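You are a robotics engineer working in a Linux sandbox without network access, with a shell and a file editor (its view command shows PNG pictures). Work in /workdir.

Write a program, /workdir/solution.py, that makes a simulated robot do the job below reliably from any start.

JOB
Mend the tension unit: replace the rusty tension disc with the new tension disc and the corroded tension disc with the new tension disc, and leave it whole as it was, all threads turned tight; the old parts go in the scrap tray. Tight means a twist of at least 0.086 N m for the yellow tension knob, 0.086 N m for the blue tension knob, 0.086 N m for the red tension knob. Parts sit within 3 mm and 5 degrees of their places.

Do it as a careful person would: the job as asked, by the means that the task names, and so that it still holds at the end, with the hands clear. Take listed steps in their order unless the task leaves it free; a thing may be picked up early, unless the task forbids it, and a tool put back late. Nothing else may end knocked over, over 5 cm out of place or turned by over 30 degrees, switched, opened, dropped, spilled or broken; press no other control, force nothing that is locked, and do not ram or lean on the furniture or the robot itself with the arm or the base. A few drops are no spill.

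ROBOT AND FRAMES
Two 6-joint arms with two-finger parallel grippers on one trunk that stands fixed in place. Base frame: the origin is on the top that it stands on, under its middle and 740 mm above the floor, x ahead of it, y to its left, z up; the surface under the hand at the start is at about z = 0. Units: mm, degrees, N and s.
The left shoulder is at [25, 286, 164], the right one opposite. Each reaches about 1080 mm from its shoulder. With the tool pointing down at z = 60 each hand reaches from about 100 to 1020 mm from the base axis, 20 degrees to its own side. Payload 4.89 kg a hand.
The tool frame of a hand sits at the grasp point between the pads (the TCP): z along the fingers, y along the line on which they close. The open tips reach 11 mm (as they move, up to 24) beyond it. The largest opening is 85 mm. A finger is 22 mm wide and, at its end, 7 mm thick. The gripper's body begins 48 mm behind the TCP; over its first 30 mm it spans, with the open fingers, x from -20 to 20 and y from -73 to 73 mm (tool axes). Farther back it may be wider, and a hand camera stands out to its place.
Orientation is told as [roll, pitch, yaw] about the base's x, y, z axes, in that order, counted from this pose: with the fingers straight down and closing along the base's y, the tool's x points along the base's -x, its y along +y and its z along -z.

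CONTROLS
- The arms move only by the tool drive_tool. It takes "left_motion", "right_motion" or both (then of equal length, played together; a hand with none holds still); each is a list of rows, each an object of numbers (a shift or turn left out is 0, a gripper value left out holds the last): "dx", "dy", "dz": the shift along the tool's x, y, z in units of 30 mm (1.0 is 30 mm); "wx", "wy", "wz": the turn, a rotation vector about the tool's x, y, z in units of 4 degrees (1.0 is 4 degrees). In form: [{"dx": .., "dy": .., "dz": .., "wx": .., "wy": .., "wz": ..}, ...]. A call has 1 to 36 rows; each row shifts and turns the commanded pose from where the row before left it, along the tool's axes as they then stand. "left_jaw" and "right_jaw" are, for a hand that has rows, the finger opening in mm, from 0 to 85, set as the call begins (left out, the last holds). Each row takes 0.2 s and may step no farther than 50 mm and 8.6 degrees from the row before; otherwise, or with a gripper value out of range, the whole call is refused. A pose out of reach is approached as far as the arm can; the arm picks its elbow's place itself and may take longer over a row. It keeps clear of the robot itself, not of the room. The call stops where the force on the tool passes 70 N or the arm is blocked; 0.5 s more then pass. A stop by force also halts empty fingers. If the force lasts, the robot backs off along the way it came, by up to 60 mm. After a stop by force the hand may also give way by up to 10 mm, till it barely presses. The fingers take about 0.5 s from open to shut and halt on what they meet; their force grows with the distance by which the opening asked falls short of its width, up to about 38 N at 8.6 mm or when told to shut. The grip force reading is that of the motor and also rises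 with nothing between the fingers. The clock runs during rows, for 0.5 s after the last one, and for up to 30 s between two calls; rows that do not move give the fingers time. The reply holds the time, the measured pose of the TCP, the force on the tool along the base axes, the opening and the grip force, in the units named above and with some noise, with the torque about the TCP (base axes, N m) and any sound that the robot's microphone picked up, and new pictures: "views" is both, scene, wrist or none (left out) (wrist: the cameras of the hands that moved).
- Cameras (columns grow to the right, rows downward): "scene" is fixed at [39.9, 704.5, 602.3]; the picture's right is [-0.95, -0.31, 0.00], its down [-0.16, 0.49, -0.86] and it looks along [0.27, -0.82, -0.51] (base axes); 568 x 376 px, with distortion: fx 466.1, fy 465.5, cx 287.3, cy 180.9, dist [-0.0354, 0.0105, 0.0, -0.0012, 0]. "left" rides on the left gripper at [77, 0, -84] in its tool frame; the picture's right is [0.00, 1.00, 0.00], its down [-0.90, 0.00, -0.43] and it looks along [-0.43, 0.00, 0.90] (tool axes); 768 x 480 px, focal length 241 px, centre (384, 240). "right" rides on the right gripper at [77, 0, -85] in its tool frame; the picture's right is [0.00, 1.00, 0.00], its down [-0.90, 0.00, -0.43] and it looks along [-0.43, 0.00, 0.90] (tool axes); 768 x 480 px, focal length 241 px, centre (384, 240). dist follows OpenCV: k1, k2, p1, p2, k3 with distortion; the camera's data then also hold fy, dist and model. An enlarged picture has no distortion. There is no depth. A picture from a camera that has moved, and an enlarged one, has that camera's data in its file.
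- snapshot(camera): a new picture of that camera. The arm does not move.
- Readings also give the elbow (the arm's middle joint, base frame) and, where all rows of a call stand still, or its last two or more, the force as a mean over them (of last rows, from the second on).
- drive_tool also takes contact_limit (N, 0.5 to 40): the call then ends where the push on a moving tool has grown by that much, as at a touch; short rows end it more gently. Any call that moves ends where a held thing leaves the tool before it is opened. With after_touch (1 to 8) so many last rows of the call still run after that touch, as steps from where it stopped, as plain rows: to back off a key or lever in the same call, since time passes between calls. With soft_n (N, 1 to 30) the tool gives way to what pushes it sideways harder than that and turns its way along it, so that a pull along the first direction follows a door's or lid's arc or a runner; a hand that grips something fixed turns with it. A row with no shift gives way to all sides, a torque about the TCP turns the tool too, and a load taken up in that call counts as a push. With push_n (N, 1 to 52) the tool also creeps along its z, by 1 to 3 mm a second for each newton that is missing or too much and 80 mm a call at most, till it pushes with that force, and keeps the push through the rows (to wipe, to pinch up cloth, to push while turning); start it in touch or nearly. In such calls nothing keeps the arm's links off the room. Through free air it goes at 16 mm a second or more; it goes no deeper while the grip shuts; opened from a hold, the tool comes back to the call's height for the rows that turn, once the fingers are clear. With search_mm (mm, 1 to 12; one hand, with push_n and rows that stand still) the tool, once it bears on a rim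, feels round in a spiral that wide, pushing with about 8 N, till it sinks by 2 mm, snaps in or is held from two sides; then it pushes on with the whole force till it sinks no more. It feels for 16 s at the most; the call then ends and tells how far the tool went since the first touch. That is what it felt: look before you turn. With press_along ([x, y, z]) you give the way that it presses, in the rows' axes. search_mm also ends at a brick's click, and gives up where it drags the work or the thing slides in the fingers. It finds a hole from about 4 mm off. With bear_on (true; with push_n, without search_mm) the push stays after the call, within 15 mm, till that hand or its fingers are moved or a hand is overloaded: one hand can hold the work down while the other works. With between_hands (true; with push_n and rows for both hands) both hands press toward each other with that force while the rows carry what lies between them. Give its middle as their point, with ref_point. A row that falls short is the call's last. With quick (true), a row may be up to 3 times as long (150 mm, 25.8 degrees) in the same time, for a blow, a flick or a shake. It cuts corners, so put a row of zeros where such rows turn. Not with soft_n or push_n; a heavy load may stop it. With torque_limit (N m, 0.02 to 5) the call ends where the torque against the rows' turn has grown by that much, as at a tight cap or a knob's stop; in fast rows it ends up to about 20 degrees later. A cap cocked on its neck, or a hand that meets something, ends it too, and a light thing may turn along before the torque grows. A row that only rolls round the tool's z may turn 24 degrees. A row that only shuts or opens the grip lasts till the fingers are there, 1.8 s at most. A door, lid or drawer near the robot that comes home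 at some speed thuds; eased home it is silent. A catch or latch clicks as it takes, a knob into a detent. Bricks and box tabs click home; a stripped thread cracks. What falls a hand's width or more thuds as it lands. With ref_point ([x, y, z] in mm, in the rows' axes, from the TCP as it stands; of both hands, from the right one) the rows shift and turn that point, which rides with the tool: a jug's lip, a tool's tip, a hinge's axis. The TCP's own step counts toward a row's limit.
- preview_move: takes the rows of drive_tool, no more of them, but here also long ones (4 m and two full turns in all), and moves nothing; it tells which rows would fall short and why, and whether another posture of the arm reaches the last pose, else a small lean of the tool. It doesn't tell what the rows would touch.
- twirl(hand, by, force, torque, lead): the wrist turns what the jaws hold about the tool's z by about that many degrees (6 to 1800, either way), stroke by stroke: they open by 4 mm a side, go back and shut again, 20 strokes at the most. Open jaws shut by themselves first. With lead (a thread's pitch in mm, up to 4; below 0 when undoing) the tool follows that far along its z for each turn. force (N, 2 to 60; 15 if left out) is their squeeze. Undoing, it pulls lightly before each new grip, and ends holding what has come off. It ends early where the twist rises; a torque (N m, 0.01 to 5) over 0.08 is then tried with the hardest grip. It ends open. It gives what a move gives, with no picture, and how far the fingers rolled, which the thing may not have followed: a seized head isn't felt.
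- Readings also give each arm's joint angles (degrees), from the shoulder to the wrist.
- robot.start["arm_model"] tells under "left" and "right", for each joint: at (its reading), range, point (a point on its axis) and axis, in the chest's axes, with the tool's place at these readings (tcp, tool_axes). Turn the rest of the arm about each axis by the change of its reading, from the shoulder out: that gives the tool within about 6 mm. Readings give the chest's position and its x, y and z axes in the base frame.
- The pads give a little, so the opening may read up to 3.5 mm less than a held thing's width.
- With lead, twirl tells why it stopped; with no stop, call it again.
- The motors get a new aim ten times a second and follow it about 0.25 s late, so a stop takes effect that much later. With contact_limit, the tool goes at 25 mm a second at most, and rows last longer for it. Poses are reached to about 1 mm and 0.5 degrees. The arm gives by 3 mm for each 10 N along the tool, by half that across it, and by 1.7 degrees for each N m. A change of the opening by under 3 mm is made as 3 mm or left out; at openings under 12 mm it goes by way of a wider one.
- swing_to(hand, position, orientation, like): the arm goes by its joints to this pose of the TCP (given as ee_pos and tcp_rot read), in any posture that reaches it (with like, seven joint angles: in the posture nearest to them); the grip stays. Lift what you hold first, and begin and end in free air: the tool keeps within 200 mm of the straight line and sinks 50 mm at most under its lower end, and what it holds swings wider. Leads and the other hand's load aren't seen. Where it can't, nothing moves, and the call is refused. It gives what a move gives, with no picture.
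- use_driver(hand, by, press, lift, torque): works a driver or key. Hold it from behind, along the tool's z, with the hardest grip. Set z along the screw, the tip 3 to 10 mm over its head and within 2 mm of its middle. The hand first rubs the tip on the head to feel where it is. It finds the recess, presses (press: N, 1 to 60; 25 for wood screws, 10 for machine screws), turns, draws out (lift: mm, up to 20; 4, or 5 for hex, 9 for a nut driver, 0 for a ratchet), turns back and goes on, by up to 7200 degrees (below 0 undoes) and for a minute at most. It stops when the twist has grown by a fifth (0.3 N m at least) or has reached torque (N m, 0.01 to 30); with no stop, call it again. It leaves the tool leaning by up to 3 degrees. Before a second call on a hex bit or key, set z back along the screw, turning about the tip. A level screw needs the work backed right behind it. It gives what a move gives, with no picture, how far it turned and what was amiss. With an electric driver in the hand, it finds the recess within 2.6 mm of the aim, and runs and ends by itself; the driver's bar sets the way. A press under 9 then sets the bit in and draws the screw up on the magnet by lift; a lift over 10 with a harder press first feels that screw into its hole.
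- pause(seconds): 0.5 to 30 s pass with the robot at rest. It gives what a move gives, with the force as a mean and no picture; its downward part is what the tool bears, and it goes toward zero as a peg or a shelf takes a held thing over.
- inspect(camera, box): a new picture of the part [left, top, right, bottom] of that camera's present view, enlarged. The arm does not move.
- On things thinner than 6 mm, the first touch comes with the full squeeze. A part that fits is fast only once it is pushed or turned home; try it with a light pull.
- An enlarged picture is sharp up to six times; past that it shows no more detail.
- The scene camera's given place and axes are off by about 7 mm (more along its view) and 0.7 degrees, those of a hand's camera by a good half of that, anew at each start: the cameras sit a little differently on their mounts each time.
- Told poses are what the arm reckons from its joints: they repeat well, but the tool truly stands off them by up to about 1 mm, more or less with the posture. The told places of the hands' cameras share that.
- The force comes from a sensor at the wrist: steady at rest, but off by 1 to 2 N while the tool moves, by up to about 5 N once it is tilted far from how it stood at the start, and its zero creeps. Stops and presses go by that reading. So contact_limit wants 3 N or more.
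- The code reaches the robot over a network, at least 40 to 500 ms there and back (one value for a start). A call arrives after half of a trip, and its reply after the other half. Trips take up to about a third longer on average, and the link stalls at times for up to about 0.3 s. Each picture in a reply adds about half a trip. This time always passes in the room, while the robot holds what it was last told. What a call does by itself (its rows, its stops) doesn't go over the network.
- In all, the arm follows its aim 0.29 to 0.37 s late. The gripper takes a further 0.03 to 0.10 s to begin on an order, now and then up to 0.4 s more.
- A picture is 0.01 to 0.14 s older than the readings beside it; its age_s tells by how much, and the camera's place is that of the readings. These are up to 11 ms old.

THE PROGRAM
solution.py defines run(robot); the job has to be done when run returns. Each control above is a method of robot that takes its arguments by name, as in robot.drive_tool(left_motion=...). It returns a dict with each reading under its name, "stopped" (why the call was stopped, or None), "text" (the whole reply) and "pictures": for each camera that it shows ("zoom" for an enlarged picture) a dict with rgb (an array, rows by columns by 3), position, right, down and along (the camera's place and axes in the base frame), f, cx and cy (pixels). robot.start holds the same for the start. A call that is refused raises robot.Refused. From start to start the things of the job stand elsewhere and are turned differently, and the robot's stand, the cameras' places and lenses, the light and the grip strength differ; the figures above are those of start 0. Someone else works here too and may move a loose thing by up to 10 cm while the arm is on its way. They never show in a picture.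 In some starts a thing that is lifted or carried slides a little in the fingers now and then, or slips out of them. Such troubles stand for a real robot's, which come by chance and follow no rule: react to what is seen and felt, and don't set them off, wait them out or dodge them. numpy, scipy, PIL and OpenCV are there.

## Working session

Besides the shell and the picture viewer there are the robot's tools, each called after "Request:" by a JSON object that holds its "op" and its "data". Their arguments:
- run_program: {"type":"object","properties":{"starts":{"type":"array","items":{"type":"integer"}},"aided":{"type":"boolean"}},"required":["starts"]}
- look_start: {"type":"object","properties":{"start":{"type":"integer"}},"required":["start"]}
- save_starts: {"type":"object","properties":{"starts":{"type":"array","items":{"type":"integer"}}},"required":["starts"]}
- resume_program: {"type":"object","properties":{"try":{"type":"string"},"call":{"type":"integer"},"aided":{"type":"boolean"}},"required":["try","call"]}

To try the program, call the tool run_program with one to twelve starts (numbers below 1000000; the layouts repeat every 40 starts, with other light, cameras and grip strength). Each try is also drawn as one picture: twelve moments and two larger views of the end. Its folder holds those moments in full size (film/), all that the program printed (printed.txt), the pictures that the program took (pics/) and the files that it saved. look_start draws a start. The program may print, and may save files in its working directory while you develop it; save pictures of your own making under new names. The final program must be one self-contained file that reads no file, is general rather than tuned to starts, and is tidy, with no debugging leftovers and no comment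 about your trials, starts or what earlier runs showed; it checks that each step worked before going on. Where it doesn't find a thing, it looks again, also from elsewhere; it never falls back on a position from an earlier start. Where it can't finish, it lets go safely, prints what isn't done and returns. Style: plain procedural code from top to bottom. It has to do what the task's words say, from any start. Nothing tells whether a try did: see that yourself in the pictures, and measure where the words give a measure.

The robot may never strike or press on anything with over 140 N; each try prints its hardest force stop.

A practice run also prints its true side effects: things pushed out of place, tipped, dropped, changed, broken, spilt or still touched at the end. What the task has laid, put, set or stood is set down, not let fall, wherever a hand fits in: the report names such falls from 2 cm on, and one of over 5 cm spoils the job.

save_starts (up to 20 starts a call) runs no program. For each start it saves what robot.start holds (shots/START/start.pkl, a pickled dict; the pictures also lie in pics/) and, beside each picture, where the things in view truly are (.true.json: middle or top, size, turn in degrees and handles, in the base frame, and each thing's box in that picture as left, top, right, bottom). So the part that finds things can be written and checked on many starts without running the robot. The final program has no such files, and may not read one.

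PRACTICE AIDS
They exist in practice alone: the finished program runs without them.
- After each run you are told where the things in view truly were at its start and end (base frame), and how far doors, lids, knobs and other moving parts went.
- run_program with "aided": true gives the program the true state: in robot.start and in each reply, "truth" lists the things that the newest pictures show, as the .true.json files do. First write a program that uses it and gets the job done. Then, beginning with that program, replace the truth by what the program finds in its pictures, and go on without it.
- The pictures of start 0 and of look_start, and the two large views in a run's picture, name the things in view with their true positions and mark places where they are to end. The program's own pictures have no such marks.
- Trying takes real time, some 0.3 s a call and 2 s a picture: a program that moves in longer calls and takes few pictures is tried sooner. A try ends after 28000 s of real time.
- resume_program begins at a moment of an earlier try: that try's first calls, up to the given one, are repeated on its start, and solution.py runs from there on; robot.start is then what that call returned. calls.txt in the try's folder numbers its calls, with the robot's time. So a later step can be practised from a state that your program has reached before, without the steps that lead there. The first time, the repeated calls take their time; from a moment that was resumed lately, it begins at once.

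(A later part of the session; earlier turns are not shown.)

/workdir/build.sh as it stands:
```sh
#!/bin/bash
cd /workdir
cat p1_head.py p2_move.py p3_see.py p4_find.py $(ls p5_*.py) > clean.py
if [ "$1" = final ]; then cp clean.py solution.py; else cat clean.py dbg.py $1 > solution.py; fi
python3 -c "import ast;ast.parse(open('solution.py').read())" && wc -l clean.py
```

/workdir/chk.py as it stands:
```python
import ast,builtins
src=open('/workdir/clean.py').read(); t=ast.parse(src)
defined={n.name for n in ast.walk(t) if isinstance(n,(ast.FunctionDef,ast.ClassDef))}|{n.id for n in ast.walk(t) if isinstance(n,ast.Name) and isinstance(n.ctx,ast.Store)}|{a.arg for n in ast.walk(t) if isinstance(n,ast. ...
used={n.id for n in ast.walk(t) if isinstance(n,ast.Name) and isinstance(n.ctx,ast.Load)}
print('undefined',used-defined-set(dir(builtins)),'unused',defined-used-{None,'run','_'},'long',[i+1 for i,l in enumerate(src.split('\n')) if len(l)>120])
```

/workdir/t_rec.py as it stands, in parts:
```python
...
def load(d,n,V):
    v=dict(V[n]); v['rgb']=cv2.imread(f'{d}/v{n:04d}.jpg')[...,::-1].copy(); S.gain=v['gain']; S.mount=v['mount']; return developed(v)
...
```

View /workdir/v/s72.png

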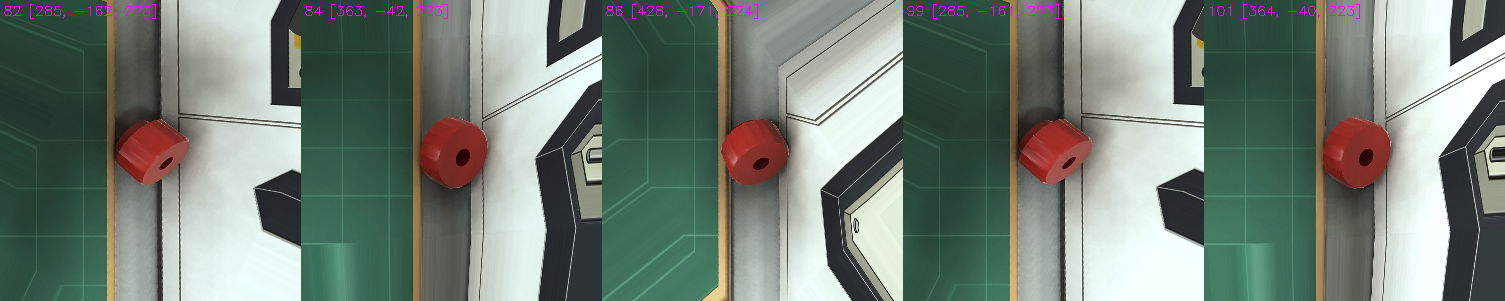

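```bash
cd /workdir && ./build.sh final && python3 chk.py; cmp clean.py solution.py && md5sum solution.py; grep -n "#" solution.py | cut -c1-170; grep -n "open(\|pickle\|truth\|import" solution.py; ls runs | sed 's/.*start//' | sort -n | uniq | tr '\n' ' '; ls shots | tr '\n' ' '; sed -n '/^def standing_discs/,/^def meeting_point/p;/^def knob_stands/,/^def find_again/p' solution.py
```

```text
1209 clean.py
undefined set() unused set() long []
b36d72b29ee3b70b9ab5e538839b91df  solution.py
17:# Parts. rims: the circles seen from above, as (radius, depth under the top face).
18:# tips: how far under the top face the fingertips reach when they grip.
27:UPPER_DISC_TIPS = 4.4                                  # any deeper, and the disc under it is gripped too
28:# The stack on a post, from the top: kind, and depth of its top under that of the tight knob.
30:POST_DEPTH, PLATE_DEPTH, MAT_DEPTH = 5.0, 56.0, 86.0   # under the top of a tight knob
35:TIGHTEN_TO = 0.17                                      # N m, twice the twist that counts as tight
36:WRIST_RANGE = 160.0                                    # how far the wrist may roll either way
37:# Colours, as hue range in degrees and least saturation.
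40:MAT_COLOUR = np.array([67.0, 118.0, 96.0])             # in white light
48:LOOKOUT = 270.0    # the height from which the hand first looks over the table
49:LANE = 75.0        # parts are carried along the unit this far from its posts
50:FAR_SIDE = 225.0   # the hand keeps this near to the posts, clear of what stands behind the board
54:S = SimpleNamespace()   # the robot, its last reading, and what has been found so far
65:# ---------------------------------------------------------------- moving
239:# ---------------------------------------------------------------- seeing
479:# ---------------------------------------------------------------- finding the job
663:# ---------------------------------------------------------------- finding things that have moved
815:# ---------------------------------------------------------------- handling parts
1051:# ---------------------------------------------------------------- knobs
1124:# ---------------------------------------------------------------- the job
8:from itertools import chain, product
9:from types import SimpleNamespace
11:import cv2
12:import numpy as np
13:from scipy import ndimage
14:from scipy.optimize import least_squares
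15:from scipy.spatial.transform import Rotation
0 1 2 3 4 5 6 7 8 9 10 11 12 13 14 15 16 17 18 19 20 21 22 23 24 25 26 27 28 29 30 31 32 33 34 35 36 37 40 41 42 43 44 45 46 47 48 49 50 51 52 53 54 55 56 72 78 79 0 1 10 11 12 13 14 15 16 17 18 19 2 20 21 22 23 24 25 26 27 28 29 3 30 31 32 33 34 35 36 37 38 39 4 5 6 7 8 9 def standing_discs(view, part):
    """Discs that lean on edge against something, by their bright upper rims; each axis points to the free side."""
    bright = is_colour(view["rgb"], part.colour) & (view["rgb"].max(-1) > 150)
    found = []
    for rim in blobs(view, bright, S.mat + 26):
        if 16 < rim.long < 34 and rim.short < 0.45 * rim.long and not over_unit(rim.place, -10):
            under, normal = at_height(S.mat + 14, rim.place), turn(UP * rim.angle) @ [0, 1, 0]
            axis = max((normal, -normal), key=lambda side: room_around(np.array([under + 12 * side]), part))
            found.append(SimpleNamespace(top=under + 7 * axis, axis=axis))
    return found


def locate_fallen(view, part, near, least):
    """A part in a picture, whichever way up it has come to rest."""
    found = None
    for kind in [kind for kind in KINDS if part.kind in kind]:
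        seen = locate(view, kind, near, 10, np.arange(-12, 9, 4), True, least, ASLANT if kind == "disc" else LEVEL)
        if seen and colour_share(view, circle(seen.top, 6), part.colour, 0.4 if part.kind == "knob" else 0.8) > 0.35:
            found, seen.axis = seen, seen.axis if kind == part.kind else -seen.axis
        least = max(0.6, found.score if found else 0)
    if found:
        return found
    if part.kind == "disc":
        return next((disc for disc in standing_discs(view, part) if np.linalg.norm(disc.top - near) < 12), None)
    if part.kind == "knob":
        return locate_lying_knob(view, near - UP * 4, part.colour)
    return locate_lying_spring(view, near - UP * 6)


def meeting_point(sights):
def knob_stands(part):
    """The tops of the knobs that stand on the mat, if the part is a disc and so can lie on one."""
    return [other.top for other in S.loose if other.kind == "knob" and part.kind == "disc"]


def likely_places(part):
    """Where a lost part may be: on its post or a loose knob, near where it was last, anywhere on the board."""
    last = at_height(S.mat, part.top)
    perches = [part.home] + [top + UP * KINDS["disc"].height for top in knob_stands(part)]
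    yield from (place for place in perches if apart(last, place) < 45)
    go_to_look(last, S.high + 40)
    yield from places_like(part, last, 120, 128)
    yield from perches
    for _ in overviews():
        yield from places_like(part, at_height(S.mat), 220, 160)


def find_again(part):
```

Request:
{"op": "run_program", "data": {"starts": [100,137,219,302,423,558,646,751,865,994,1017,1109], "aided": false}}

```text
start 100: the program ran to its end; ended at 1366 s after 699 calls; force stops 0; side effects: none; picture: runs/030_start100/film.png
truly, at the start (base frame, mm): tension disc middle [370.0, -260.0, 23.0], turned -90.0 degrees; tension disc middle [270.0, -25.0, 59.0], turned -90.0 degrees; tension spring middle [270.0, -25.0, 70.0], turned -90.0 degrees; tension disc middle [270.0, -90.0, 55.0], turned -90.0 degrees; tension disc middle [270.0, -90.0, 59.0], turned -90.0 degrees; tension spring middle [270.0, -90.0, 70.0], turned -90.0 degrees; tension disc middle [370.0, -330.0, 23.0], turned -90.0 degrees; tension disc middle [270.0, -155.0, 59.0], turned -90.0 degrees; tension spring middle [270.0, -155.0, 70.0], turned -90.0 degrees; yellow tension knob middle [270.0, -25.0, 87.0], turned -90.0 degrees; blue tension knob middle [270.0, -90.0, 87.0], turned -90.0 degrees; red tension knob middle [270.0, -155.0, 87.0], turned -90.0 degrees; rusty tension disc middle [270.0, -25.0, 55.0], turned -90.0 degrees; tray top [290.0, 125.0, 13.0], turned 0.0 degrees; tension unit leaflet middle [586.0, -62.0, 133.0], turned -91.0 degrees; repair board middle [310.0, -90.0, 15.0], turned -90.0 degrees
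truly, at the end (base frame, mm): tension disc middle [270.0, -26.0, 55.0], turned -91.0 degrees; tension disc middle [270.0, -26.0, 59.0], turned -90.0 degrees; tension spring middle [270.0, -25.0, 70.0], turned -90.0 degrees; tension disc middle [270.0, -91.0, 55.0], turned -90.0 degrees; tension disc middle [270.0, -91.0, 59.0], turned -90.0 degrees; tension spring middle [270.0, -91.0, 70.0], turned -90.0 degrees; tension disc middle [270.0, -156.0, 55.0], turned -90.0 degrees; tension disc middle [270.0, -155.0, 59.0], turned -97.0 degrees; tension spring middle [270.0, -155.0, 70.0], turned -90.0 degrees; yellow tension knob middle [270.0, -26.0, 87.0], turned 134.0 degrees; blue tension knob middle [270.0, -91.0, 87.0], turned -90.0 degrees; red tension knob middle [270.0, -156.0, 87.0], turned 154.0 degrees; rusty tension disc middle [327.0, 125.0, 15.0], turned -90.0 degrees; corroded tension disc middle [289.0, 124.0, 15.0], turned -90.0 degrees; tray top [290.0, 125.0, 13.0], turned 0.0 degrees; tension bracket middle [270.0, -91.0, 50.0], turned -90.0 degrees
The rusty disc lies in the scrap tray.
The yellow knob holds a twist of 0.17 N m.
The corroded disc lies in the scrap tray.
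The red knob holds a twist of 0.17 N m.
The blue knob holds a twist of 0.17 N m.
The tension unit is mended.

start 137: the program ran to its end; ended at 1456 s after 738 calls; force stops 0; side effects: none; picture: runs/030_start137/film.png
truly, at the start (base frame, mm): tension disc middle [320.0, -210.0, 23.0], turned -90.0 degrees; tension disc middle [220.0, 25.0, 59.0], turned -90.0 degrees; tension spring middle [220.0, 25.0, 70.0], turned -90.0 degrees; tension disc middle [220.0, -40.0, 55.0], turned -90.0 degrees; tension disc middle [220.0, -40.0, 59.0], turned -90.0 degrees; tension spring middle [220.0, -40.0, 70.0], turned -90.0 degrees; tension disc middle [320.0, -280.0, 23.0], turned -90.0 degrees; tension disc middle [220.0, -105.0, 59.0], turned -90.0 degrees; tension spring middle [220.0, -105.0, 70.0], turned -90.0 degrees; yellow tension knob middle [220.0, 25.0, 87.0], turned -90.0 degrees; blue tension knob middle [220.0, -40.0, 87.0], turned -90.0 degrees; red tension knob middle [220.0, -105.0, 87.0], turned -90.0 degrees; rusty tension disc middle [220.0, 25.0, 55.0], turned -90.0 degrees; tray top [240.0, 175.0, 13.0], turned 0.0 degrees; tension unit leaflet middle [527.0, -52.0, 133.0], turned -93.0 degrees; scrap tray middle [240.0, 175.0, 20.0], turned 0.0 degrees
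truly, at the end (base frame, mm): tension disc middle [221.0, 21.0, 55.0], turned -87.0 degrees; tension disc middle [220.0, 21.0, 59.0], turned -121.0 degrees; tension spring middle [221.0, 22.0, 70.0], turned -91.0 degrees; tension disc middle [221.0, -44.0, 55.0], turned -90.0 degrees; tension disc middle [221.0, -44.0, 59.0], turned -90.0 degrees; tension spring middle [221.0, -44.0, 70.0], turned -90.0 degrees; tension disc middle [220.0, -109.0, 55.0], turned -90.0 degrees; tension disc middle [221.0, -108.0, 59.0], turned -90.0 degrees; tension spring middle [221.0, -109.0, 70.0], turned -90.0 degrees; yellow tension knob middle [221.0, 21.0, 87.0], turned 126.0 degrees; blue tension knob middle [221.0, -44.0, 87.0], turned -92.0 degrees; red tension knob middle [220.0, -109.0, 87.0], turned 138.0 degrees; rusty tension disc middle [278.0, 175.0, 15.0], turned -90.0 degrees; corroded tension disc middle [239.0, 175.0, 15.0], turned -90.0 degrees; tray top [240.0, 175.0, 13.0], turned 0.0 degrees; tension bracket middle [221.0, -44.0, 50.0], turned -90.0 degrees
Looking again: the yellow post's upper disc has slipped out of the fingers.
The rusty disc lies in the scrap tray.
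The unit has been moved.
The yellow knob holds a twist of 0.17 N m.
The corroded disc lies in the scrap tray.
The red knob holds a twist of 0.17 N m.
The blue knob holds a twist of 0.17 N m.
The tension unit is mended.

start 219: the program ran to its end; ended at 1304 s after 680 calls; force stops 0; side effects: none; picture: runs/030_start219/film.png
truly, at the start (base frame, mm): tension disc middle [320.0, -110.0, 23.0], turned -90.0 degrees; tension disc middle [220.0, 125.0, 59.0], turned -90.0 degrees; tension disc middle [220.0, 60.0, 59.0], turned -90.0 degrees; tension disc middle [320.0, -180.0, 23.0], turned -90.0 degrees; tension disc middle [220.0, -5.0, 59.0], turned -90.0 degrees; yellow tension knob middle [220.0, 125.0, 87.0], turned -90.0 degrees; blue tension knob middle [220.0, 60.0, 87.0], turned -90.0 degrees; red tension knob middle [220.0, -5.0, 87.0], turned -90.0 degrees; tray top [240.0, 275.0, 13.0], turned 0.0 degrees; tension unit leaflet middle [516.0, 32.0, 133.0], turned -90.0 degrees
truly, at the end (base frame, mm): tension disc middle [220.0, 125.0, 55.0], turned -91.0 degrees; tension disc middle [220.0, 126.0, 59.0], turned -90.0 degrees; tension spring middle [220.0, 125.0, 70.0], turned -90.0 degrees; tension disc middle [219.0, 60.0, 59.0], turned -90.0 degrees; tension disc middle [220.0, -4.0, 55.0], turned -90.0 degrees; tension disc middle [219.0, -4.0, 59.0], turned -90.0 degrees; tension spring middle [220.0, -5.0, 70.0], turned -90.0 degrees; yellow tension knob middle [220.0, 125.0, 87.0], turned 114.0 degrees; blue tension knob middle [219.0, 60.0, 87.0], turned -93.0 degrees; red tension knob middle [219.0, -5.0, 87.0], turned 118.0 degrees; rusty tension disc middle [277.0, 276.0, 15.0], turned -90.0 degrees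; corroded tension disc middle [238.0, 276.0, 15.0], turned -90.0 degrees; tray top [240.0, 275.0, 13.0], turned 0.0 degrees; tension bracket middle [219.0, 60.0, 50.0], turned -90.0 degrees; repair board middle [260.0, 60.0, 15.0], turned -90.0 degrees; scrap tray middle [240.0, 275.0, 20.0], turned 0.0 degrees
The rusty disc lies in the scrap tray.
The yellow knob holds a twist of 0.17 N m.
The corroded disc lies in the scrap tray.
The red knob holds a twist of 0.17 N m.
The blue knob holds a twist of 0.17 N m.
The tension unit is mended.

start 302: the program ran to its end; ended at 1122 s after 675 calls; force stops 0; side effects: none; picture: runs/030_start302/film.png
truly, at the start (base frame, mm): tension disc middle [320.0, -160.0, 23.0], turned -90.0 degrees; tension disc middle [220.0, 75.0, 59.0], turned -90.0 degrees; tension disc middle [220.0, 10.0, 59.0], turned -90.0 degrees; tension disc middle [320.0, -230.0, 23.0], turned -90.0 degrees; tension disc middle [220.0, -55.0, 59.0], turned -90.0 degrees; yellow tension knob middle [220.0, 75.0, 87.0], turned -90.0 degrees; blue tension knob middle [220.0, 10.0, 87.0], turned -90.0 degrees; red tension knob middle [220.0, -55.0, 87.0], turned -90.0 degrees; tray top [240.0, 225.0, 13.0], turned 0.0 degrees; tension unit leaflet middle [531.0, -9.0, 133.0], turned -88.0 degrees
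truly, at the end (base frame, mm): tension disc middle [220.0, 76.0, 55.0], turned -90.0 degrees; tension disc middle [220.0, 76.0, 59.0], turned -90.0 degrees; tension spring middle [221.0, 75.0, 70.0], turned -90.0 degrees; tension disc middle [220.0, 10.0, 59.0], turned -90.0 degrees; tension disc middle [220.0, -55.0, 55.0], turned -90.0 degrees; tension disc middle [220.0, -55.0, 59.0], turned -90.0 degrees; tension spring middle [221.0, -54.0, 70.0], turned -90.0 degrees; yellow tension knob middle [220.0, 75.0, 87.0], turned 120.0 degrees; blue tension knob middle [220.0, 10.0, 87.0], turned -91.0 degrees; red tension knob middle [220.0, -55.0, 87.0], turned 132.0 degrees; rusty tension disc middle [275.0, 225.0, 15.0], turned -90.0 degrees; corroded tension disc middle [238.0, 226.0, 15.0], turned -90.0 degrees; tray top [240.0, 225.0, 13.0], turned 0.0 degrees; tension bracket middle [220.0, 10.0, 50.0], turned -90.0 degrees; repair board middle [260.0, 10.0, 15.0], turned -90.0 degrees; scrap tray middle [240.0, 225.0, 20.0], turned 0.0 degrees
The rusty disc lies in the scrap tray.
The yellow knob holds a twist of 0.17 N m.
The corroded disc lies in the scrap tray.
The red knob holds a twist of 0.17 N m.
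The blue knob holds a twist of 0.17 N m.
The tension unit is mended.

start 423: the program ran to its end; ended at 1175 s after 714 calls; force stops 0; side effects: none; picture: runs/030_start423/film.png
truly, at the start (base frame, mm): tension disc middle [370.0, -60.0, 23.0], turned -90.0 degrees; tension disc middle [270.0, 175.0, 59.0], turned -90.0 degrees; tension spring middle [270.0, 175.0, 70.0], turned -90.0 degrees; tension disc middle [270.0, 110.0, 55.0], turned -90.0 degrees; tension disc middle [270.0, 110.0, 59.0], turned -90.0 degrees; tension spring middle [270.0, 110.0, 70.0], turned -90.0 degrees; tension disc middle [370.0, -130.0, 23.0], turned -90.0 degrees; tension disc middle [270.0, 45.0, 59.0], turned -90.0 degrees; tension spring middle [270.0, 45.0, 70.0], turned -90.0 degrees; yellow tension knob middle [270.0, 175.0, 87.0], turned -90.0 degrees; blue tension knob middle [270.0, 110.0, 87.0], turned -90.0 degrees; red tension knob middle [270.0, 45.0, 87.0], turned -90.0 degrees; rusty tension disc middle [270.0, 175.0, 55.0], turned -90.0 degrees; corroded tension disc middle [270.0, 45.0, 55.0], turned -90.0 degrees; tray top [290.0, 325.0, 13.0], turned 0.0 degrees; tension unit leaflet middle [572.0, 140.0, 133.0], turned -89.0 degrees
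truly, at the end (base frame, mm): tension disc middle [270.0, 175.0, 55.0], turned -90.0 degrees; tension disc middle [271.0, 175.0, 59.0], turned -90.0 degrees; tension spring middle [270.0, 175.0, 70.0], turned -90.0 degrees; tension disc middle [270.0, 110.0, 55.0], turned -90.0 degrees; tension disc middle [270.0, 110.0, 59.0], turned -90.0 degrees; tension spring middle [270.0, 110.0, 70.0], turned -90.0 degrees; tension disc middle [271.0, 45.0, 55.0], turned -91.0 degrees; tension disc middle [271.0, 45.0, 59.0], turned -90.0 degrees; tension spring middle [270.0, 45.0, 70.0], turned -82.0 degrees; yellow tension knob middle [270.0, 175.0, 87.0], turned 119.0 degrees; blue tension knob middle [270.0, 110.0, 87.0], turned -92.0 degrees; red tension knob middle [270.0, 45.0, 87.0], turned 130.0 degrees; rusty tension disc middle [328.0, 326.0, 15.0], turned -90.0 degrees; corroded tension disc middle [288.0, 326.0, 15.0], turned -90.0 degrees; tray top [290.0, 325.0, 13.0], turned 0.0 degrees; tension bracket middle [270.0, 110.0, 50.0], turned -90.0 degrees
The rusty disc lies in the scrap tray.
The yellow knob holds a twist of 0.17 N m.
The corroded disc lies in the scrap tray.
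The red knob holds a twist of 0.17 N m.
The blue knob holds a twist of 0.17 N m.
The tension unit is mended.

start 558: the program ran to its end; ended at 1105 s after 676 calls; force stops 0; side effects: none; picture: runs/030_start558/film.png
truly, at the start (base frame, mm): tension disc middle [320.0, -160.0, 23.0], turned -90.0 degrees; tension disc middle [220.0, 75.0, 59.0], turned -90.0 degrees; tension spring middle [220.0, 75.0, 70.0], turned -90.0 degrees; tension disc middle [220.0, 10.0, 55.0], turned -90.0 degrees; tension disc middle [220.0, 10.0, 59.0], turned -90.0 degrees; tension spring middle [220.0, 10.0, 70.0], turned -90.0 degrees; tension disc middle [320.0, -230.0, 23.0], turned -90.0 degrees; tension disc middle [220.0, -55.0, 59.0], turned -90.0 degrees; tension spring middle [220.0, -55.0, 70.0], turned -90.0 degrees; yellow tension knob middle [220.0, 75.0, 87.0], turned -90.0 degrees; blue tension knob middle [220.0, 10.0, 87.0], turned -90.0 degrees; red tension knob middle [220.0, -55.0, 87.0], turned -90.0 degrees; rusty tension disc middle [220.0, 75.0, 55.0], turned -90.0 degrees; corroded tension disc middle [220.0, -55.0, 55.0], turned -90.0 degrees; tray top [240.0, 225.0, 13.0], turned 0.0 degrees; tension unit leaflet middle [525.0, 60.0, 133.0], turned -91.0 degrees
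truly, at the end (base frame, mm): tension disc middle [219.0, 75.0, 55.0], turned -90.0 degrees; tension disc middle [219.0, 75.0, 59.0], turned -91.0 degrees; tension spring middle [220.0, 75.0, 70.0], turned -91.0 degrees; tension disc middle [220.0, 9.0, 55.0], turned -90.0 degrees; tension disc middle [220.0, 9.0, 59.0], turned -90.0 degrees; tension spring middle [220.0, 9.0, 70.0], turned -90.0 degrees; tension disc middle [220.0, -56.0, 55.0], turned -91.0 degrees; tension disc middle [220.0, -56.0, 59.0], turned -90.0 degrees; tension spring middle [220.0, -56.0, 70.0], turned -90.0 degrees; yellow tension knob middle [220.0, 74.0, 87.0], turned 135.0 degrees; blue tension knob middle [220.0, 9.0, 87.0], turned -92.0 degrees; red tension knob middle [220.0, -56.0, 87.0], turned 136.0 degrees; rusty tension disc middle [275.0, 224.0, 15.0], turned -95.0 degrees; corroded tension disc middle [238.0, 225.0, 15.0], turned -90.0 degrees; tray top [240.0, 225.0, 13.0], turned 0.0 degrees; tension bracket middle [220.0, 9.0, 50.0], turned -90.0 degrees
The rusty disc lies in the scrap tray.
The yellow knob holds a twist of 0.17 N m.
The corroded disc lies in the scrap tray.
The red knob holds a twist of 0.17 N m.
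The blue knob holds a twist of 0.17 N m.
The tension unit is mended.

start 646: the program ran to its end; ended at 1256 s after 685 calls; force stops 0; side effects: none; picture: runs/030_start646/film.png
truly, at the start (base frame, mm): tension disc middle [320.0, -160.0, 23.0], turned -90.0 degrees; tension disc middle [220.0, 75.0, 59.0], turned -90.0 degrees; tension spring middle [220.0, 75.0, 70.0], turned -90.0 degrees; tension disc middle [220.0, 10.0, 59.0], turned -90.0 degrees; tension spring middle [220.0, 10.0, 70.0], turned -90.0 degrees; tension disc middle [320.0, -230.0, 23.0], turned -90.0 degrees; tension disc middle [220.0, -55.0, 59.0], turned -90.0 degrees; tension spring middle [220.0, -55.0, 70.0], turned -90.0 degrees; yellow tension knob middle [220.0, 75.0, 87.0], turned -90.0 degrees; blue tension knob middle [220.0, 10.0, 87.0], turned -90.0 degrees; red tension knob middle [220.0, -55.0, 87.0], turned -90.0 degrees; rusty tension disc middle [220.0, 75.0, 55.0], turned -90.0 degrees; tray top [240.0, 225.0, 13.0], turned 0.0 degrees; tension unit leaflet middle [541.0, 21.0, 133.0], turned -90.0 degrees
truly, at the end (base frame, mm): tension disc middle [220.0, 75.0, 55.0], turned -90.0 degrees; tension disc middle [220.0, 76.0, 59.0], turned -91.0 degrees; tension spring middle [221.0, 75.0, 70.0], turned -90.0 degrees; tension disc middle [220.0, 10.0, 59.0], turned -90.0 degrees; tension spring middle [220.0, 10.0, 70.0], turned -90.0 degrees; tension disc middle [220.0, -55.0, 55.0], turned -90.0 degrees; tension disc middle [220.0, -55.0, 59.0], turned -90.0 degrees; tension spring middle [221.0, -55.0, 70.0], turned -90.0 degrees; yellow tension knob middle [220.0, 75.0, 87.0], turned 126.0 degrees; blue tension knob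 middle [220.0, 10.0, 87.0], turned -93.0 degrees; red tension knob middle [220.0, -55.0, 87.0], turned 137.0 degrees; rusty tension disc middle [276.0, 225.0, 15.0], turned -90.0 degrees; corroded tension disc middle [235.0, 224.0, 15.0], turned -89.0 degrees; tray top [240.0, 225.0, 13.0], turned 0.0 degrees; tension bracket middle [220.0, 10.0, 50.0], turned -90.0 degrees; repair board middle [260.0, 10.0, 15.0], turned -90.0 degrees
The rusty disc lies in the scrap tray.
Looking again: the yellow knob is not where it was.
The yellow knob holds a twist of 0.17 N m.
The corroded disc lies in the scrap tray.
The red knob holds a twist of 0.17 N m.
The blue knob holds a twist of 0.17 N m.
The tension unit is mended.

start 751: the program ran to its end; ended at 1217 s after 782 calls; force stops 0; side effects: none; picture: runs/030_start751/film.png
truly, at the start (base frame, mm): tension disc middle [420.0, -60.0, 23.0], turned -90.0 degrees; tension disc middle [320.0, 175.0, 59.0], turned -90.0 degrees; tension spring middle [320.0, 175.0, 70.0], turned -90.0 degrees; tension disc middle [320.0, 110.0, 55.0], turned -90.0 degrees; tension disc middle [320.0, 110.0, 59.0], turned -90.0 degrees; tension spring middle [320.0, 110.0, 70.0], turned -90.0 degrees; tension disc middle [420.0, -130.0, 23.0], turned -90.0 degrees; tension disc middle [320.0, 45.0, 59.0], turned -90.0 degrees; tension spring middle [320.0, 45.0, 70.0], turned -90.0 degrees; yellow tension knob middle [320.0, 175.0, 87.0], turned -90.0 degrees; blue tension knob middle [320.0, 110.0, 87.0], turned -90.0 degrees; red tension knob middle [320.0, 45.0, 87.0], turned -90.0 degrees; rusty tension disc middle [320.0, 175.0, 55.0], turned -90.0 degrees; corroded tension disc middle [320.0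, 45.0, 55.0], turned -90.0 degrees; tray top [340.0, 325.0, 13.0], turned 0.0 degrees; tension unit leaflet middle [637.0, 132.0, 133.0], turned -90.0 degrees
truly, at the end (base frame, mm): tension disc middle [321.0, 175.0, 55.0], turned -90.0 degrees; tension disc middle [320.0, 175.0, 59.0], turned -90.0 degrees; tension spring middle [320.0, 175.0, 70.0], turned 49.0 degrees; tension disc middle [320.0, 109.0, 55.0], turned -90.0 degrees; tension disc middle [320.0, 109.0, 59.0], turned -90.0 degrees; tension spring middle [320.0, 109.0, 70.0], turned -90.0 degrees; tension disc middle [321.0, 45.0, 55.0], turned -90.0 degrees; tension disc middle [320.0, 45.0, 59.0], turned -90.0 degrees; tension spring middle [321.0, 44.0, 70.0], turned -90.0 degrees; yellow tension knob middle [320.0, 174.0, 87.0], turned 123.0 degrees; blue tension knob middle [320.0, 109.0, 87.0], turned -93.0 degrees; red tension knob middle [320.0, 44.0, 87.0], turned 134.0 degrees; rusty tension disc middle [376.0, 326.0, 15.0], turned -90.0 degrees; corroded tension disc middle [338.0, 325.0, 15.0], turned -90.0 degrees; tray top [340.0, 325.0, 13.0], turned 0.0 degrees; tension bracket middle [320.0, 109.0, 50.0], turned -90.0 degrees
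Looking again: the yellow post's spring has slipped out of the fingers.
Looking again: the yellow post's upper disc has slipped out of the fingers.
The rusty disc lies in the scrap tray.
Looking again: the yellow knob is not where it was.
The yellow knob holds a twist of 0.17 N m.
The corroded disc lies in the scrap tray.
The red knob holds a twist of 0.17 N m.
The blue knob holds a twist of 0.17 N m.
The tension unit is mended.

start 865: the program ran to its end; ended at 1227 s after 710 calls; force stops 0; side effects: none; picture: runs/030_start865/film.png
truly, at the start (base frame, mm): tension disc middle [320.0, -160.0, 23.0], turned -90.0 degrees; tension disc middle [220.0, 75.0, 59.0], turned -90.0 degrees; tension spring middle [220.0, 75.0, 70.0], turned -90.0 degrees; tension disc middle [220.0, 10.0, 55.0], turned -90.0 degrees; tension disc middle [220.0, 10.0, 59.0], turned -90.0 degrees; tension spring middle [220.0, 10.0, 70.0], turned -90.0 degrees; tension disc middle [320.0, -230.0, 23.0], turned -90.0 degrees; tension disc middle [220.0, -55.0, 59.0], turned -90.0 degrees; tension spring middle [220.0, -55.0, 70.0], turned -90.0 degrees; yellow tension knob middle [220.0, 75.0, 87.0], turned -90.0 degrees; blue tension knob middle [220.0, 10.0, 87.0], turned -90.0 degrees; red tension knob middle [220.0, -55.0, 87.0], turned -90.0 degrees; rusty tension disc middle [220.0, 75.0, 55.0], turned -90.0 degrees; tray top [240.0, 225.0, 13.0], turned 0.0 degrees; tension unit leaflet middle [543.0, 125.0, 133.0], turned -91.0 degrees
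truly, at the end (base frame, mm): tension disc middle [221.0, 75.0, 55.0], turned -89.0 degrees; tension disc middle [220.0, 75.0, 59.0], turned -89.0 degrees; tension spring middle [221.0, 75.0, 70.0], turned -90.0 degrees; tension disc middle [221.0, 10.0, 55.0], turned -90.0 degrees; tension disc middle [221.0, 10.0, 59.0], turned -90.0 degrees; tension spring middle [221.0, 10.0, 70.0], turned -90.0 degrees; tension disc middle [221.0, -55.0, 55.0], turned -89.0 degrees; tension disc middle [221.0, -56.0, 59.0], turned -94.0 degrees; tension spring middle [221.0, -55.0, 70.0], turned -90.0 degrees; yellow tension knob middle [221.0, 75.0, 87.0], turned 121.0 degrees; blue tension knob middle [221.0, 10.0, 87.0], turned -94.0 degrees; red tension knob middle [221.0, -55.0, 87.0], turned 141.0 degrees; rusty tension disc middle [277.0, 224.0, 15.0], turned -90.0 degrees; corroded tension disc middle [239.0, 225.0, 15.0], turned -85.0 degrees; tray top [241.0, 225.0, 13.0], turned 0.0 degrees; tension bracket middle [221.0, 10.0, 50.0], turned -90.0 degrees
The rusty disc lies in the scrap tray.
The yellow knob holds a twist of 0.17 N m.
The corroded disc lies in the scrap tray.
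The red knob holds a twist of 0.17 N m.
The blue knob holds a twist of 0.17 N m.
The tension unit is mended.

start 994: the program ran to its end; ended at 1228 s after 706 calls; force stops 0; side effects: none; picture: runs/030_start994/film.png
truly, at the start (base frame, mm): tension disc middle [320.0, -210.0, 23.0], turned -90.0 degrees; tension disc middle [220.0, 25.0, 59.0], turned -90.0 degrees; tension spring middle [220.0, 25.0, 70.0], turned -90.0 degrees; tension disc middle [220.0, -40.0, 59.0], turned -90.0 degrees; tension spring middle [220.0, -40.0, 70.0], turned -90.0 degrees; tension disc middle [320.0, -280.0, 23.0], turned -90.0 degrees; tension disc middle [220.0, -105.0, 59.0], turned -90.0 degrees; tension spring middle [220.0, -105.0, 70.0], turned -90.0 degrees; yellow tension knob middle [220.0, 25.0, 87.0], turned -90.0 degrees; blue tension knob middle [220.0, -40.0, 87.0], turned -90.0 degrees; red tension knob middle [220.0, -105.0, 87.0], turned -90.0 degrees; rusty tension disc middle [220.0, 25.0, 55.0], turned -90.0 degrees; tray top [240.0, 175.0, 13.0], turned 0.0 degrees; tension unit leaflet middle [536.0, 40.0, 133.0], turned -91.0 degrees
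truly, at the end (base frame, mm): tension disc middle [220.0, 24.0, 55.0], turned -90.0 degrees; tension disc middle [221.0, 24.0, 59.0], turned -90.0 degrees; tension spring middle [220.0, 24.0, 70.0], turned -93.0 degrees; tension disc middle [220.0, -41.0, 59.0], turned -90.0 degrees; tension spring middle [220.0, -41.0, 70.0], turned -90.0 degrees; tension disc middle [220.0, -105.0, 55.0], turned -90.0 degrees; tension disc middle [220.0, -105.0, 59.0], turned -90.0 degrees; tension spring middle [221.0, -105.0, 70.0], turned -90.0 degrees; yellow tension knob middle [220.0, 24.0, 87.0], turned 129.0 degrees; blue tension knob middle [220.0, -41.0, 87.0], turned -95.0 degrees; red tension knob middle [220.0, -106.0, 87.0], turned 139.0 degrees; rusty tension disc middle [275.0, 174.0, 15.0], turned -87.0 degrees; corroded tension disc middle [238.0, 175.0, 15.0], turned -90.0 degrees; tray top [240.0, 175.0, 13.0], turned 0.0 degrees; tension bracket middle [220.0, -41.0, 50.0], turned -90.0 degrees; repair board middle [260.0, -40.0, 15.0], turned -90.0 degrees
The rusty disc lies in the scrap tray.
Looking again: the yellow post's spring is not where it was.
The yellow knob holds a twist of 0.17 N m.
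The corroded disc lies in the scrap tray.
Looking again: the red post's spring has slipped out of the fingers.
The red knob holds a twist of 0.17 N m.
The blue knob holds a twist of 0.17 N m.
The tension unit is mended.

start 1017: the program ran to its end; ended at 1336 s after 737 calls; force stops 0; side effects: none; picture: runs/030_start1017/film.png
truly, at the start (base frame, mm): tension disc middle [320.0, -210.0, 23.0], turned -90.0 degrees; tension disc middle [220.0, 25.0, 59.0], turned -90.0 degrees; tension disc middle [220.0, -40.0, 59.0], turned -90.0 degrees; tension disc middle [320.0, -280.0, 23.0], turned -90.0 degrees; tension disc middle [220.0, -105.0, 59.0], turned -90.0 degrees; yellow tension knob middle [220.0, 25.0, 87.0], turned -90.0 degrees; blue tension knob middle [220.0, -40.0, 87.0], turned -90.0 degrees; red tension knob middle [220.0, -105.0, 87.0], turned -90.0 degrees; tray top [240.0, 175.0, 13.0], turned 0.0 degrees; tension unit leaflet middle [527.0, -52.0, 133.0], turned -93.0 degrees
truly, at the end (base frame, mm): tension disc middle [219.0, 25.0, 55.0], turned -90.0 degrees; tension disc middle [220.0, 26.0, 59.0], turned -90.0 degrees; tension spring middle [220.0, 25.0, 70.0], turned -90.0 degrees; tension disc middle [220.0, -40.0, 59.0], turned -90.0 degrees; tension disc middle [219.0, -104.0, 55.0], turned -91.0 degrees; tension disc middle [220.0, -105.0, 59.0], turned -90.0 degrees; tension spring middle [220.0, -105.0, 70.0], turned -90.0 degrees; yellow tension knob middle [220.0, 25.0, 87.0], turned 127.0 degrees; blue tension knob middle [220.0, -40.0, 87.0], turned -93.0 degrees; red tension knob middle [219.0, -105.0, 87.0], turned 140.0 degrees; rusty tension disc middle [278.0, 177.0, 15.0],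 turned -90.0 degrees; corroded tension disc middle [236.0, 175.0, 15.0], turned -83.0 degrees; tray top [240.0, 176.0, 13.0], turned 0.0 degrees; tension bracket middle [220.0, -40.0, 50.0], turned -90.0 degrees; repair board middle [260.0, -39.0, 15.0], turned -90.0 degrees; scrap tray middle [240.0, 176.0, 20.0], turned 0.0 degrees
The rusty disc lies in the scrap tray.
The yellow knob holds a twist of 0.17 N m.
The corroded disc lies in the scrap tray.
The red knob holds a twist of 0.17 N m.
The blue knob holds a twist of 0.17 N m.
The tension unit is mended.

start 1109: the program ran to its end; ended at 1076 s after 695 calls; force stops 0; side effects: none; picture: runs/030_start1109/film.png
truly, at the start (base frame, mm): tension disc middle [370.0, -110.0, 23.0], turned -90.0 degrees; tension disc middle [270.0, 125.0, 59.0], turned -90.0 degrees; tension spring middle [270.0, 125.0, 70.0], turned -90.0 degrees; tension disc middle [270.0, 60.0, 59.0], turned -90.0 degrees; tension spring middle [270.0, 60.0, 70.0], turned -90.0 degrees; tension disc middle [370.0, -180.0, 23.0], turned -90.0 degrees; tension disc middle [270.0, -5.0, 59.0], turned -90.0 degrees; tension spring middle [270.0, -5.0, 70.0], turned -90.0 degrees; yellow tension knob middle [270.0, 125.0, 87.0], turned -90.0 degrees; blue tension knob middle [270.0, 60.0, 87.0], turned -90.0 degrees; red tension knob middle [270.0, -5.0, 87.0], turned -90.0 degrees; rusty tension disc middle [270.0, 125.0, 55.0], turned -90.0 degrees; tray top [290.0, 275.0, 13.0], turned 0.0 degrees; tension unit leaflet middle [572.0, 53.0, 133.0], turned -92.0 degrees; scrap tray middle [290.0, 275.0, 20.0], turned 0.0 degrees; repair board middle [310.0, 60.0, 15.0], turned -90.0 degrees
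truly, at the end (base frame, mm): tension disc middle [270.0, 125.0, 55.0], turned -90.0 degrees; tension disc middle [271.0, 124.0, 59.0], turned -90.0 degrees; tension spring middle [271.0, 125.0, 70.0], turned -90.0 degrees; tension disc middle [271.0, 60.0, 55.0], turned -90.0 degrees; tension disc middle [271.0, 60.0, 59.0], turned -90.0 degrees; tension spring middle [271.0, 60.0, 70.0], turned -90.0 degrees; tension disc middle [270.0, -4.0, 55.0], turned -90.0 degrees; tension disc middle [270.0, -5.0, 59.0], turned -92.0 degrees; tension spring middle [271.0, -4.0, 70.0], turned -90.0 degrees; yellow tension knob middle [271.0, 125.0, 87.0], turned 123.0 degrees; blue tension knob middle [271.0, 60.0, 87.0], turned -92.0 degrees; red tension knob middle [270.0, -5.0, 87.0], turned 132.0 degrees; rusty tension disc middle [328.0, 276.0, 15.0], turned -90.0 degrees; corroded tension disc middle [290.0, 275.0, 15.0], turned -90.0 degrees; tray top [290.0, 275.0, 13.0], turned 0.0 degrees; tension bracket middle [271.0, 60.0, 50.0], turned -90.0 degrees
The rusty disc lies in the scrap tray.
The yellow knob holds a twist of 0.17 N m.
The corroded disc lies in the scrap tray.
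The red knob holds a twist of 0.17 N m.
The blue knob holds a twist of 0.17 N m.
The tension unit is mended.
```

```bash
cd /workdir && ls runs/030_start137 runs/030_start137/film | head -40; ls runs/030_start137/pics | wc -l; python3 - <<'E'
import cv2,glob,numpy as np
t=[]
for s in (100,137,219,302,423,558,646,751,865,994,1017,1109):
    im=cv2.imread(f'runs/030_start{s}/film.png')[600:,640:]
    im=cv2.resize(im,(512,320),interpolation=cv2.INTER_AREA); cv2.putText(im,str(s),(5,312),0,0.8,(255,0,255),2); t.append(im)
cv2.imwrite('v/ends.png',np.vstack([np.hstack(t[i:i+3]) for i in range(0,12,3)]))
E
```

```text
runs/030_start137:
calls.txt
film
film.png
pics
printed.txt
solution.py

runs/030_start137/film:
00_0s.png
01_54s.png
02_89s.png
03_145s.png
04_240s.png
05_335s.png
06_512s.png
07_672s.png
08_830s.png
09_1023s.png
10_1199s.png
11_1456s.png
192
```

View /workdir/v/ends.png

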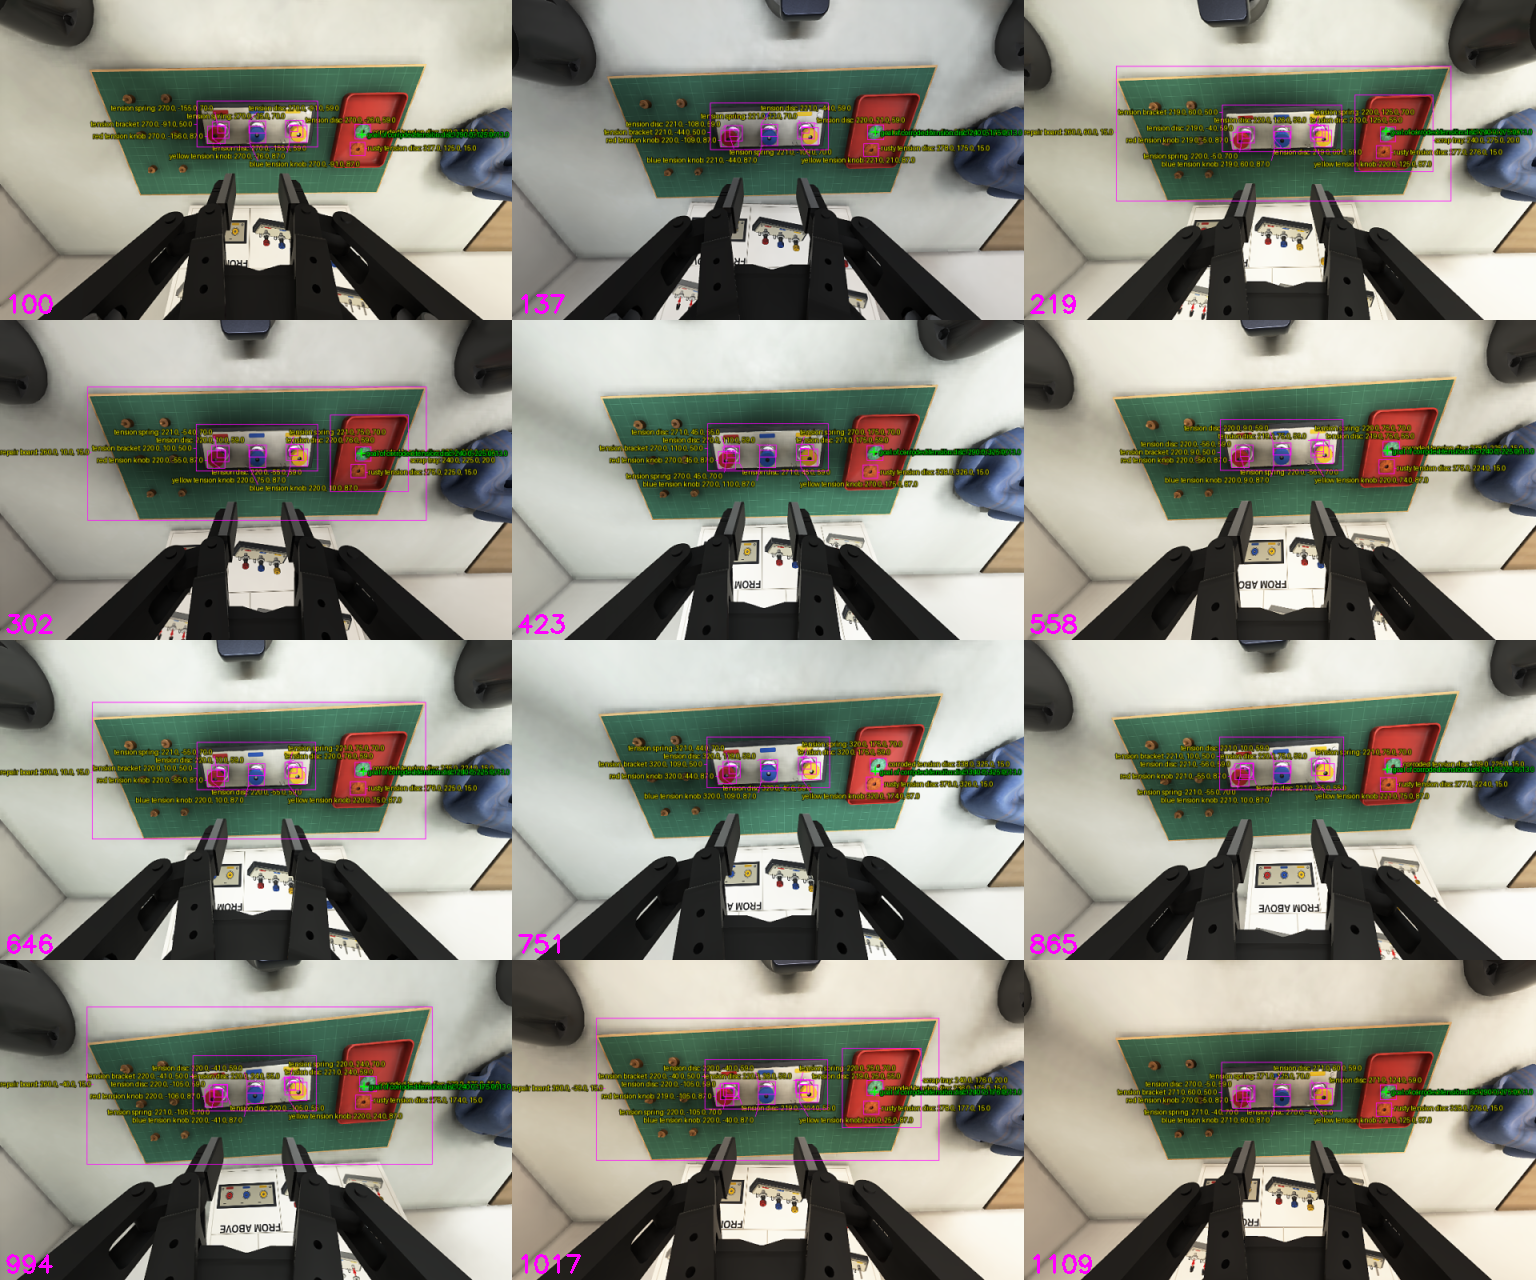

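```bash
cd /workdir && ls runs/030_start137/pics | grep png | tr '\n' ' '; echo; grep -n "inspect\|snapshot" runs/030_start137/calls.txt | awk '{print $1,$2,$4}' | sed 's/^[0-9]*://' | tr '\n' ';' | cut -c1-1800; echo; cat runs/030_start137/pics/$(ls runs/030_start137/pics | grep json | sed -n 45p)
```

```text
000_left.png 000_right.png 000_scene.png 004_right.png 005_right.png 008_zoom.png 010_zoom.png 011_zoom.png 015_zoom.png 016_zoom.png 017_zoom.png 021_zoom.png 022_zoom.png 023_zoom.png 027_zoom.png 028_zoom.png 029_zoom.png 033_zoom.png 034_zoom.png 035_zoom.png 046_zoom.png 047_zoom.png 048_zoom.png 054_zoom.png 055_zoom.png 056_zoom.png 062_zoom.png 063_zoom.png 065_zoom.png 070_zoom.png 074_zoom.png 079_zoom.png 083_right.png 085_right.png 086_zoom.png 088_zoom.png 090_zoom.png 091_zoom.png 092_zoom.png 100_right.png 103_zoom.png 165_zoom.png 172_zoom.png 187_zoom.png 194_zoom.png 210_zoom.png 211_zoom.png 213_zoom.png 216_zoom.png 218_zoom.png 232_zoom.png 238_zoom.png 259_right.png 261_zoom.png 268_zoom.png 269_zoom.png 274_zoom.png 289_zoom.png 308_zoom.png 322_zoom.png 331_zoom.png 332_zoom.png 334_right.png 342_zoom.png 352_zoom.png 364_zoom.png 383_zoom.png 393_zoom.png 460_zoom.png 463_zoom.png 464_zoom.png 465_zoom.png 471_right.png 474_zoom.png 522_zoom.png 528_zoom.png 542_zoom.png 549_zoom.png 570_zoom.png 576_zoom.png 593_right.png 595_zoom.png 601_zoom.png 602_zoom.png 608_zoom.png 621_zoom.png 635_zoom.png 645_zoom.png 659_zoom.png 676_zoom.png 689_zoom.png 706_zoom.png 787_zoom.png 790_zoom.png 791_zoom.png 792_zoom.png 
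3 6.8 snapshot;4 7.6 snapshot;7 11.4 inspect;8 12.3 inspect;9 13.3 inspect;12 17.0 inspect;13 17.9 inspect;14 18.8 inspect;17 24.3 inspect;18 25.2 inspect;19 26.1 inspect;22 33.8 inspect;23 34.7 inspect;24 35.6 inspect;27 41.1 inspect;28 42.0 inspect;29 42.9 inspect;37 60.4 inspect;38 61.2 inspect;39 62.0 inspect;44 68.5 inspect;45 69.3 inspect;46 70.1 inspect;51 76.6 inspect;52 77.4 inspect;53 78.2 inspect;57 83.9 inspect;61 88.9 inspect;65 93.8 inspect;68 97.7 snapshot;70 99.8 snapshot;71 100.5 inspect;72 101.2 inspect;74 103.7 inspect;75 104.4 inspect;76 105.1 inspect;82 116.4 snapshot;85 120.3 inspect;135 242.7 inspect;141 253.8 inspect;155 280.9 inspect;161 292.3 inspect;175 320.4 inspect;176 321.1 inspect;178 323.5 inspect;181 328.1 inspect;183 331.3 inspect;195 357.4 inspect;201 368.0 inspect;220 405.1 snapshot;222 407.1 inspect;228 418.1 inspect;229 418.9 inspect;234 430.8 inspect;248 457.5 inspect;265 488.7 inspect;278 512.0 inspect;287 526.0 inspect;288 526.7 inspect;290 529.2 snapshot;297 543.3 inspect;307 565.2 inspect;318 585.7 inspect;336 618.0 inspect;345 636.5 inspect;408 788.8 inspect;411 792.6 inspect;412 793.4 inspect;413 794.1 inspect;419 805.2 snapshot;422 809.2 inspect;467 923.6 inspect;473 934.9 inspect;487 962.4 inspect;493 973.3 inspect;514 1010.0 inspect;520 1020.3 inspect;536 1054.2 snapshot;538 1056.4 inspect;544 1067.6 inspect;545 1068.4 inspect;550 1080.6 inspect;563 1105.1 inspect;577 1133.2 inspect;586 1151.6 inspect;600 1178.7 inspect;616 1206.0 inspect;629 1231.5 inspect;646 1261.2 inspect;724 1432.4 inspect;727 1436.2 inspect;728 1436.9 inspect;729 1437.6 inspect;

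{"position": [253.6, 17.5, 150.4], "right": [0.0069, 1.0, 0.0017], "down": [0.9005, -0.0069, 0.4346], "along": [0.4346, -0.0014, -0.9005], "f": 1446.0, "cx": 372.0, "cy": 96.0, "age_s": 0.018}
```

```bash
cd /workdir && python3 - <<'E'
import cv2,json,numpy as np
exec(open('clean.py').read())
t=[]
for n in (103,210,211,213,216,218,232,238,274,289,308,322,331,332,342):
    p=json.load(open(f'runs/030_start137/pics/{n:03d}_zoom.json'))
    im=cv2.resize(cv2.imread(f'runs/030_start137/pics/{n:03d}_zoom.png'),(384,240),interpolation=cv2.INTER_AREA)
    cv2.putText(im,'%d %s'%(n,p['position']),(3,15),0,0.5,(255,0,255),1); t.append(im)
t.append(t[0]*0)
cv2.imwrite('v/s137.png',np.vstack([np.hstack(t[i:i+4]) for i in range(0,16,4)]))
E
```

```text
(no output)
```

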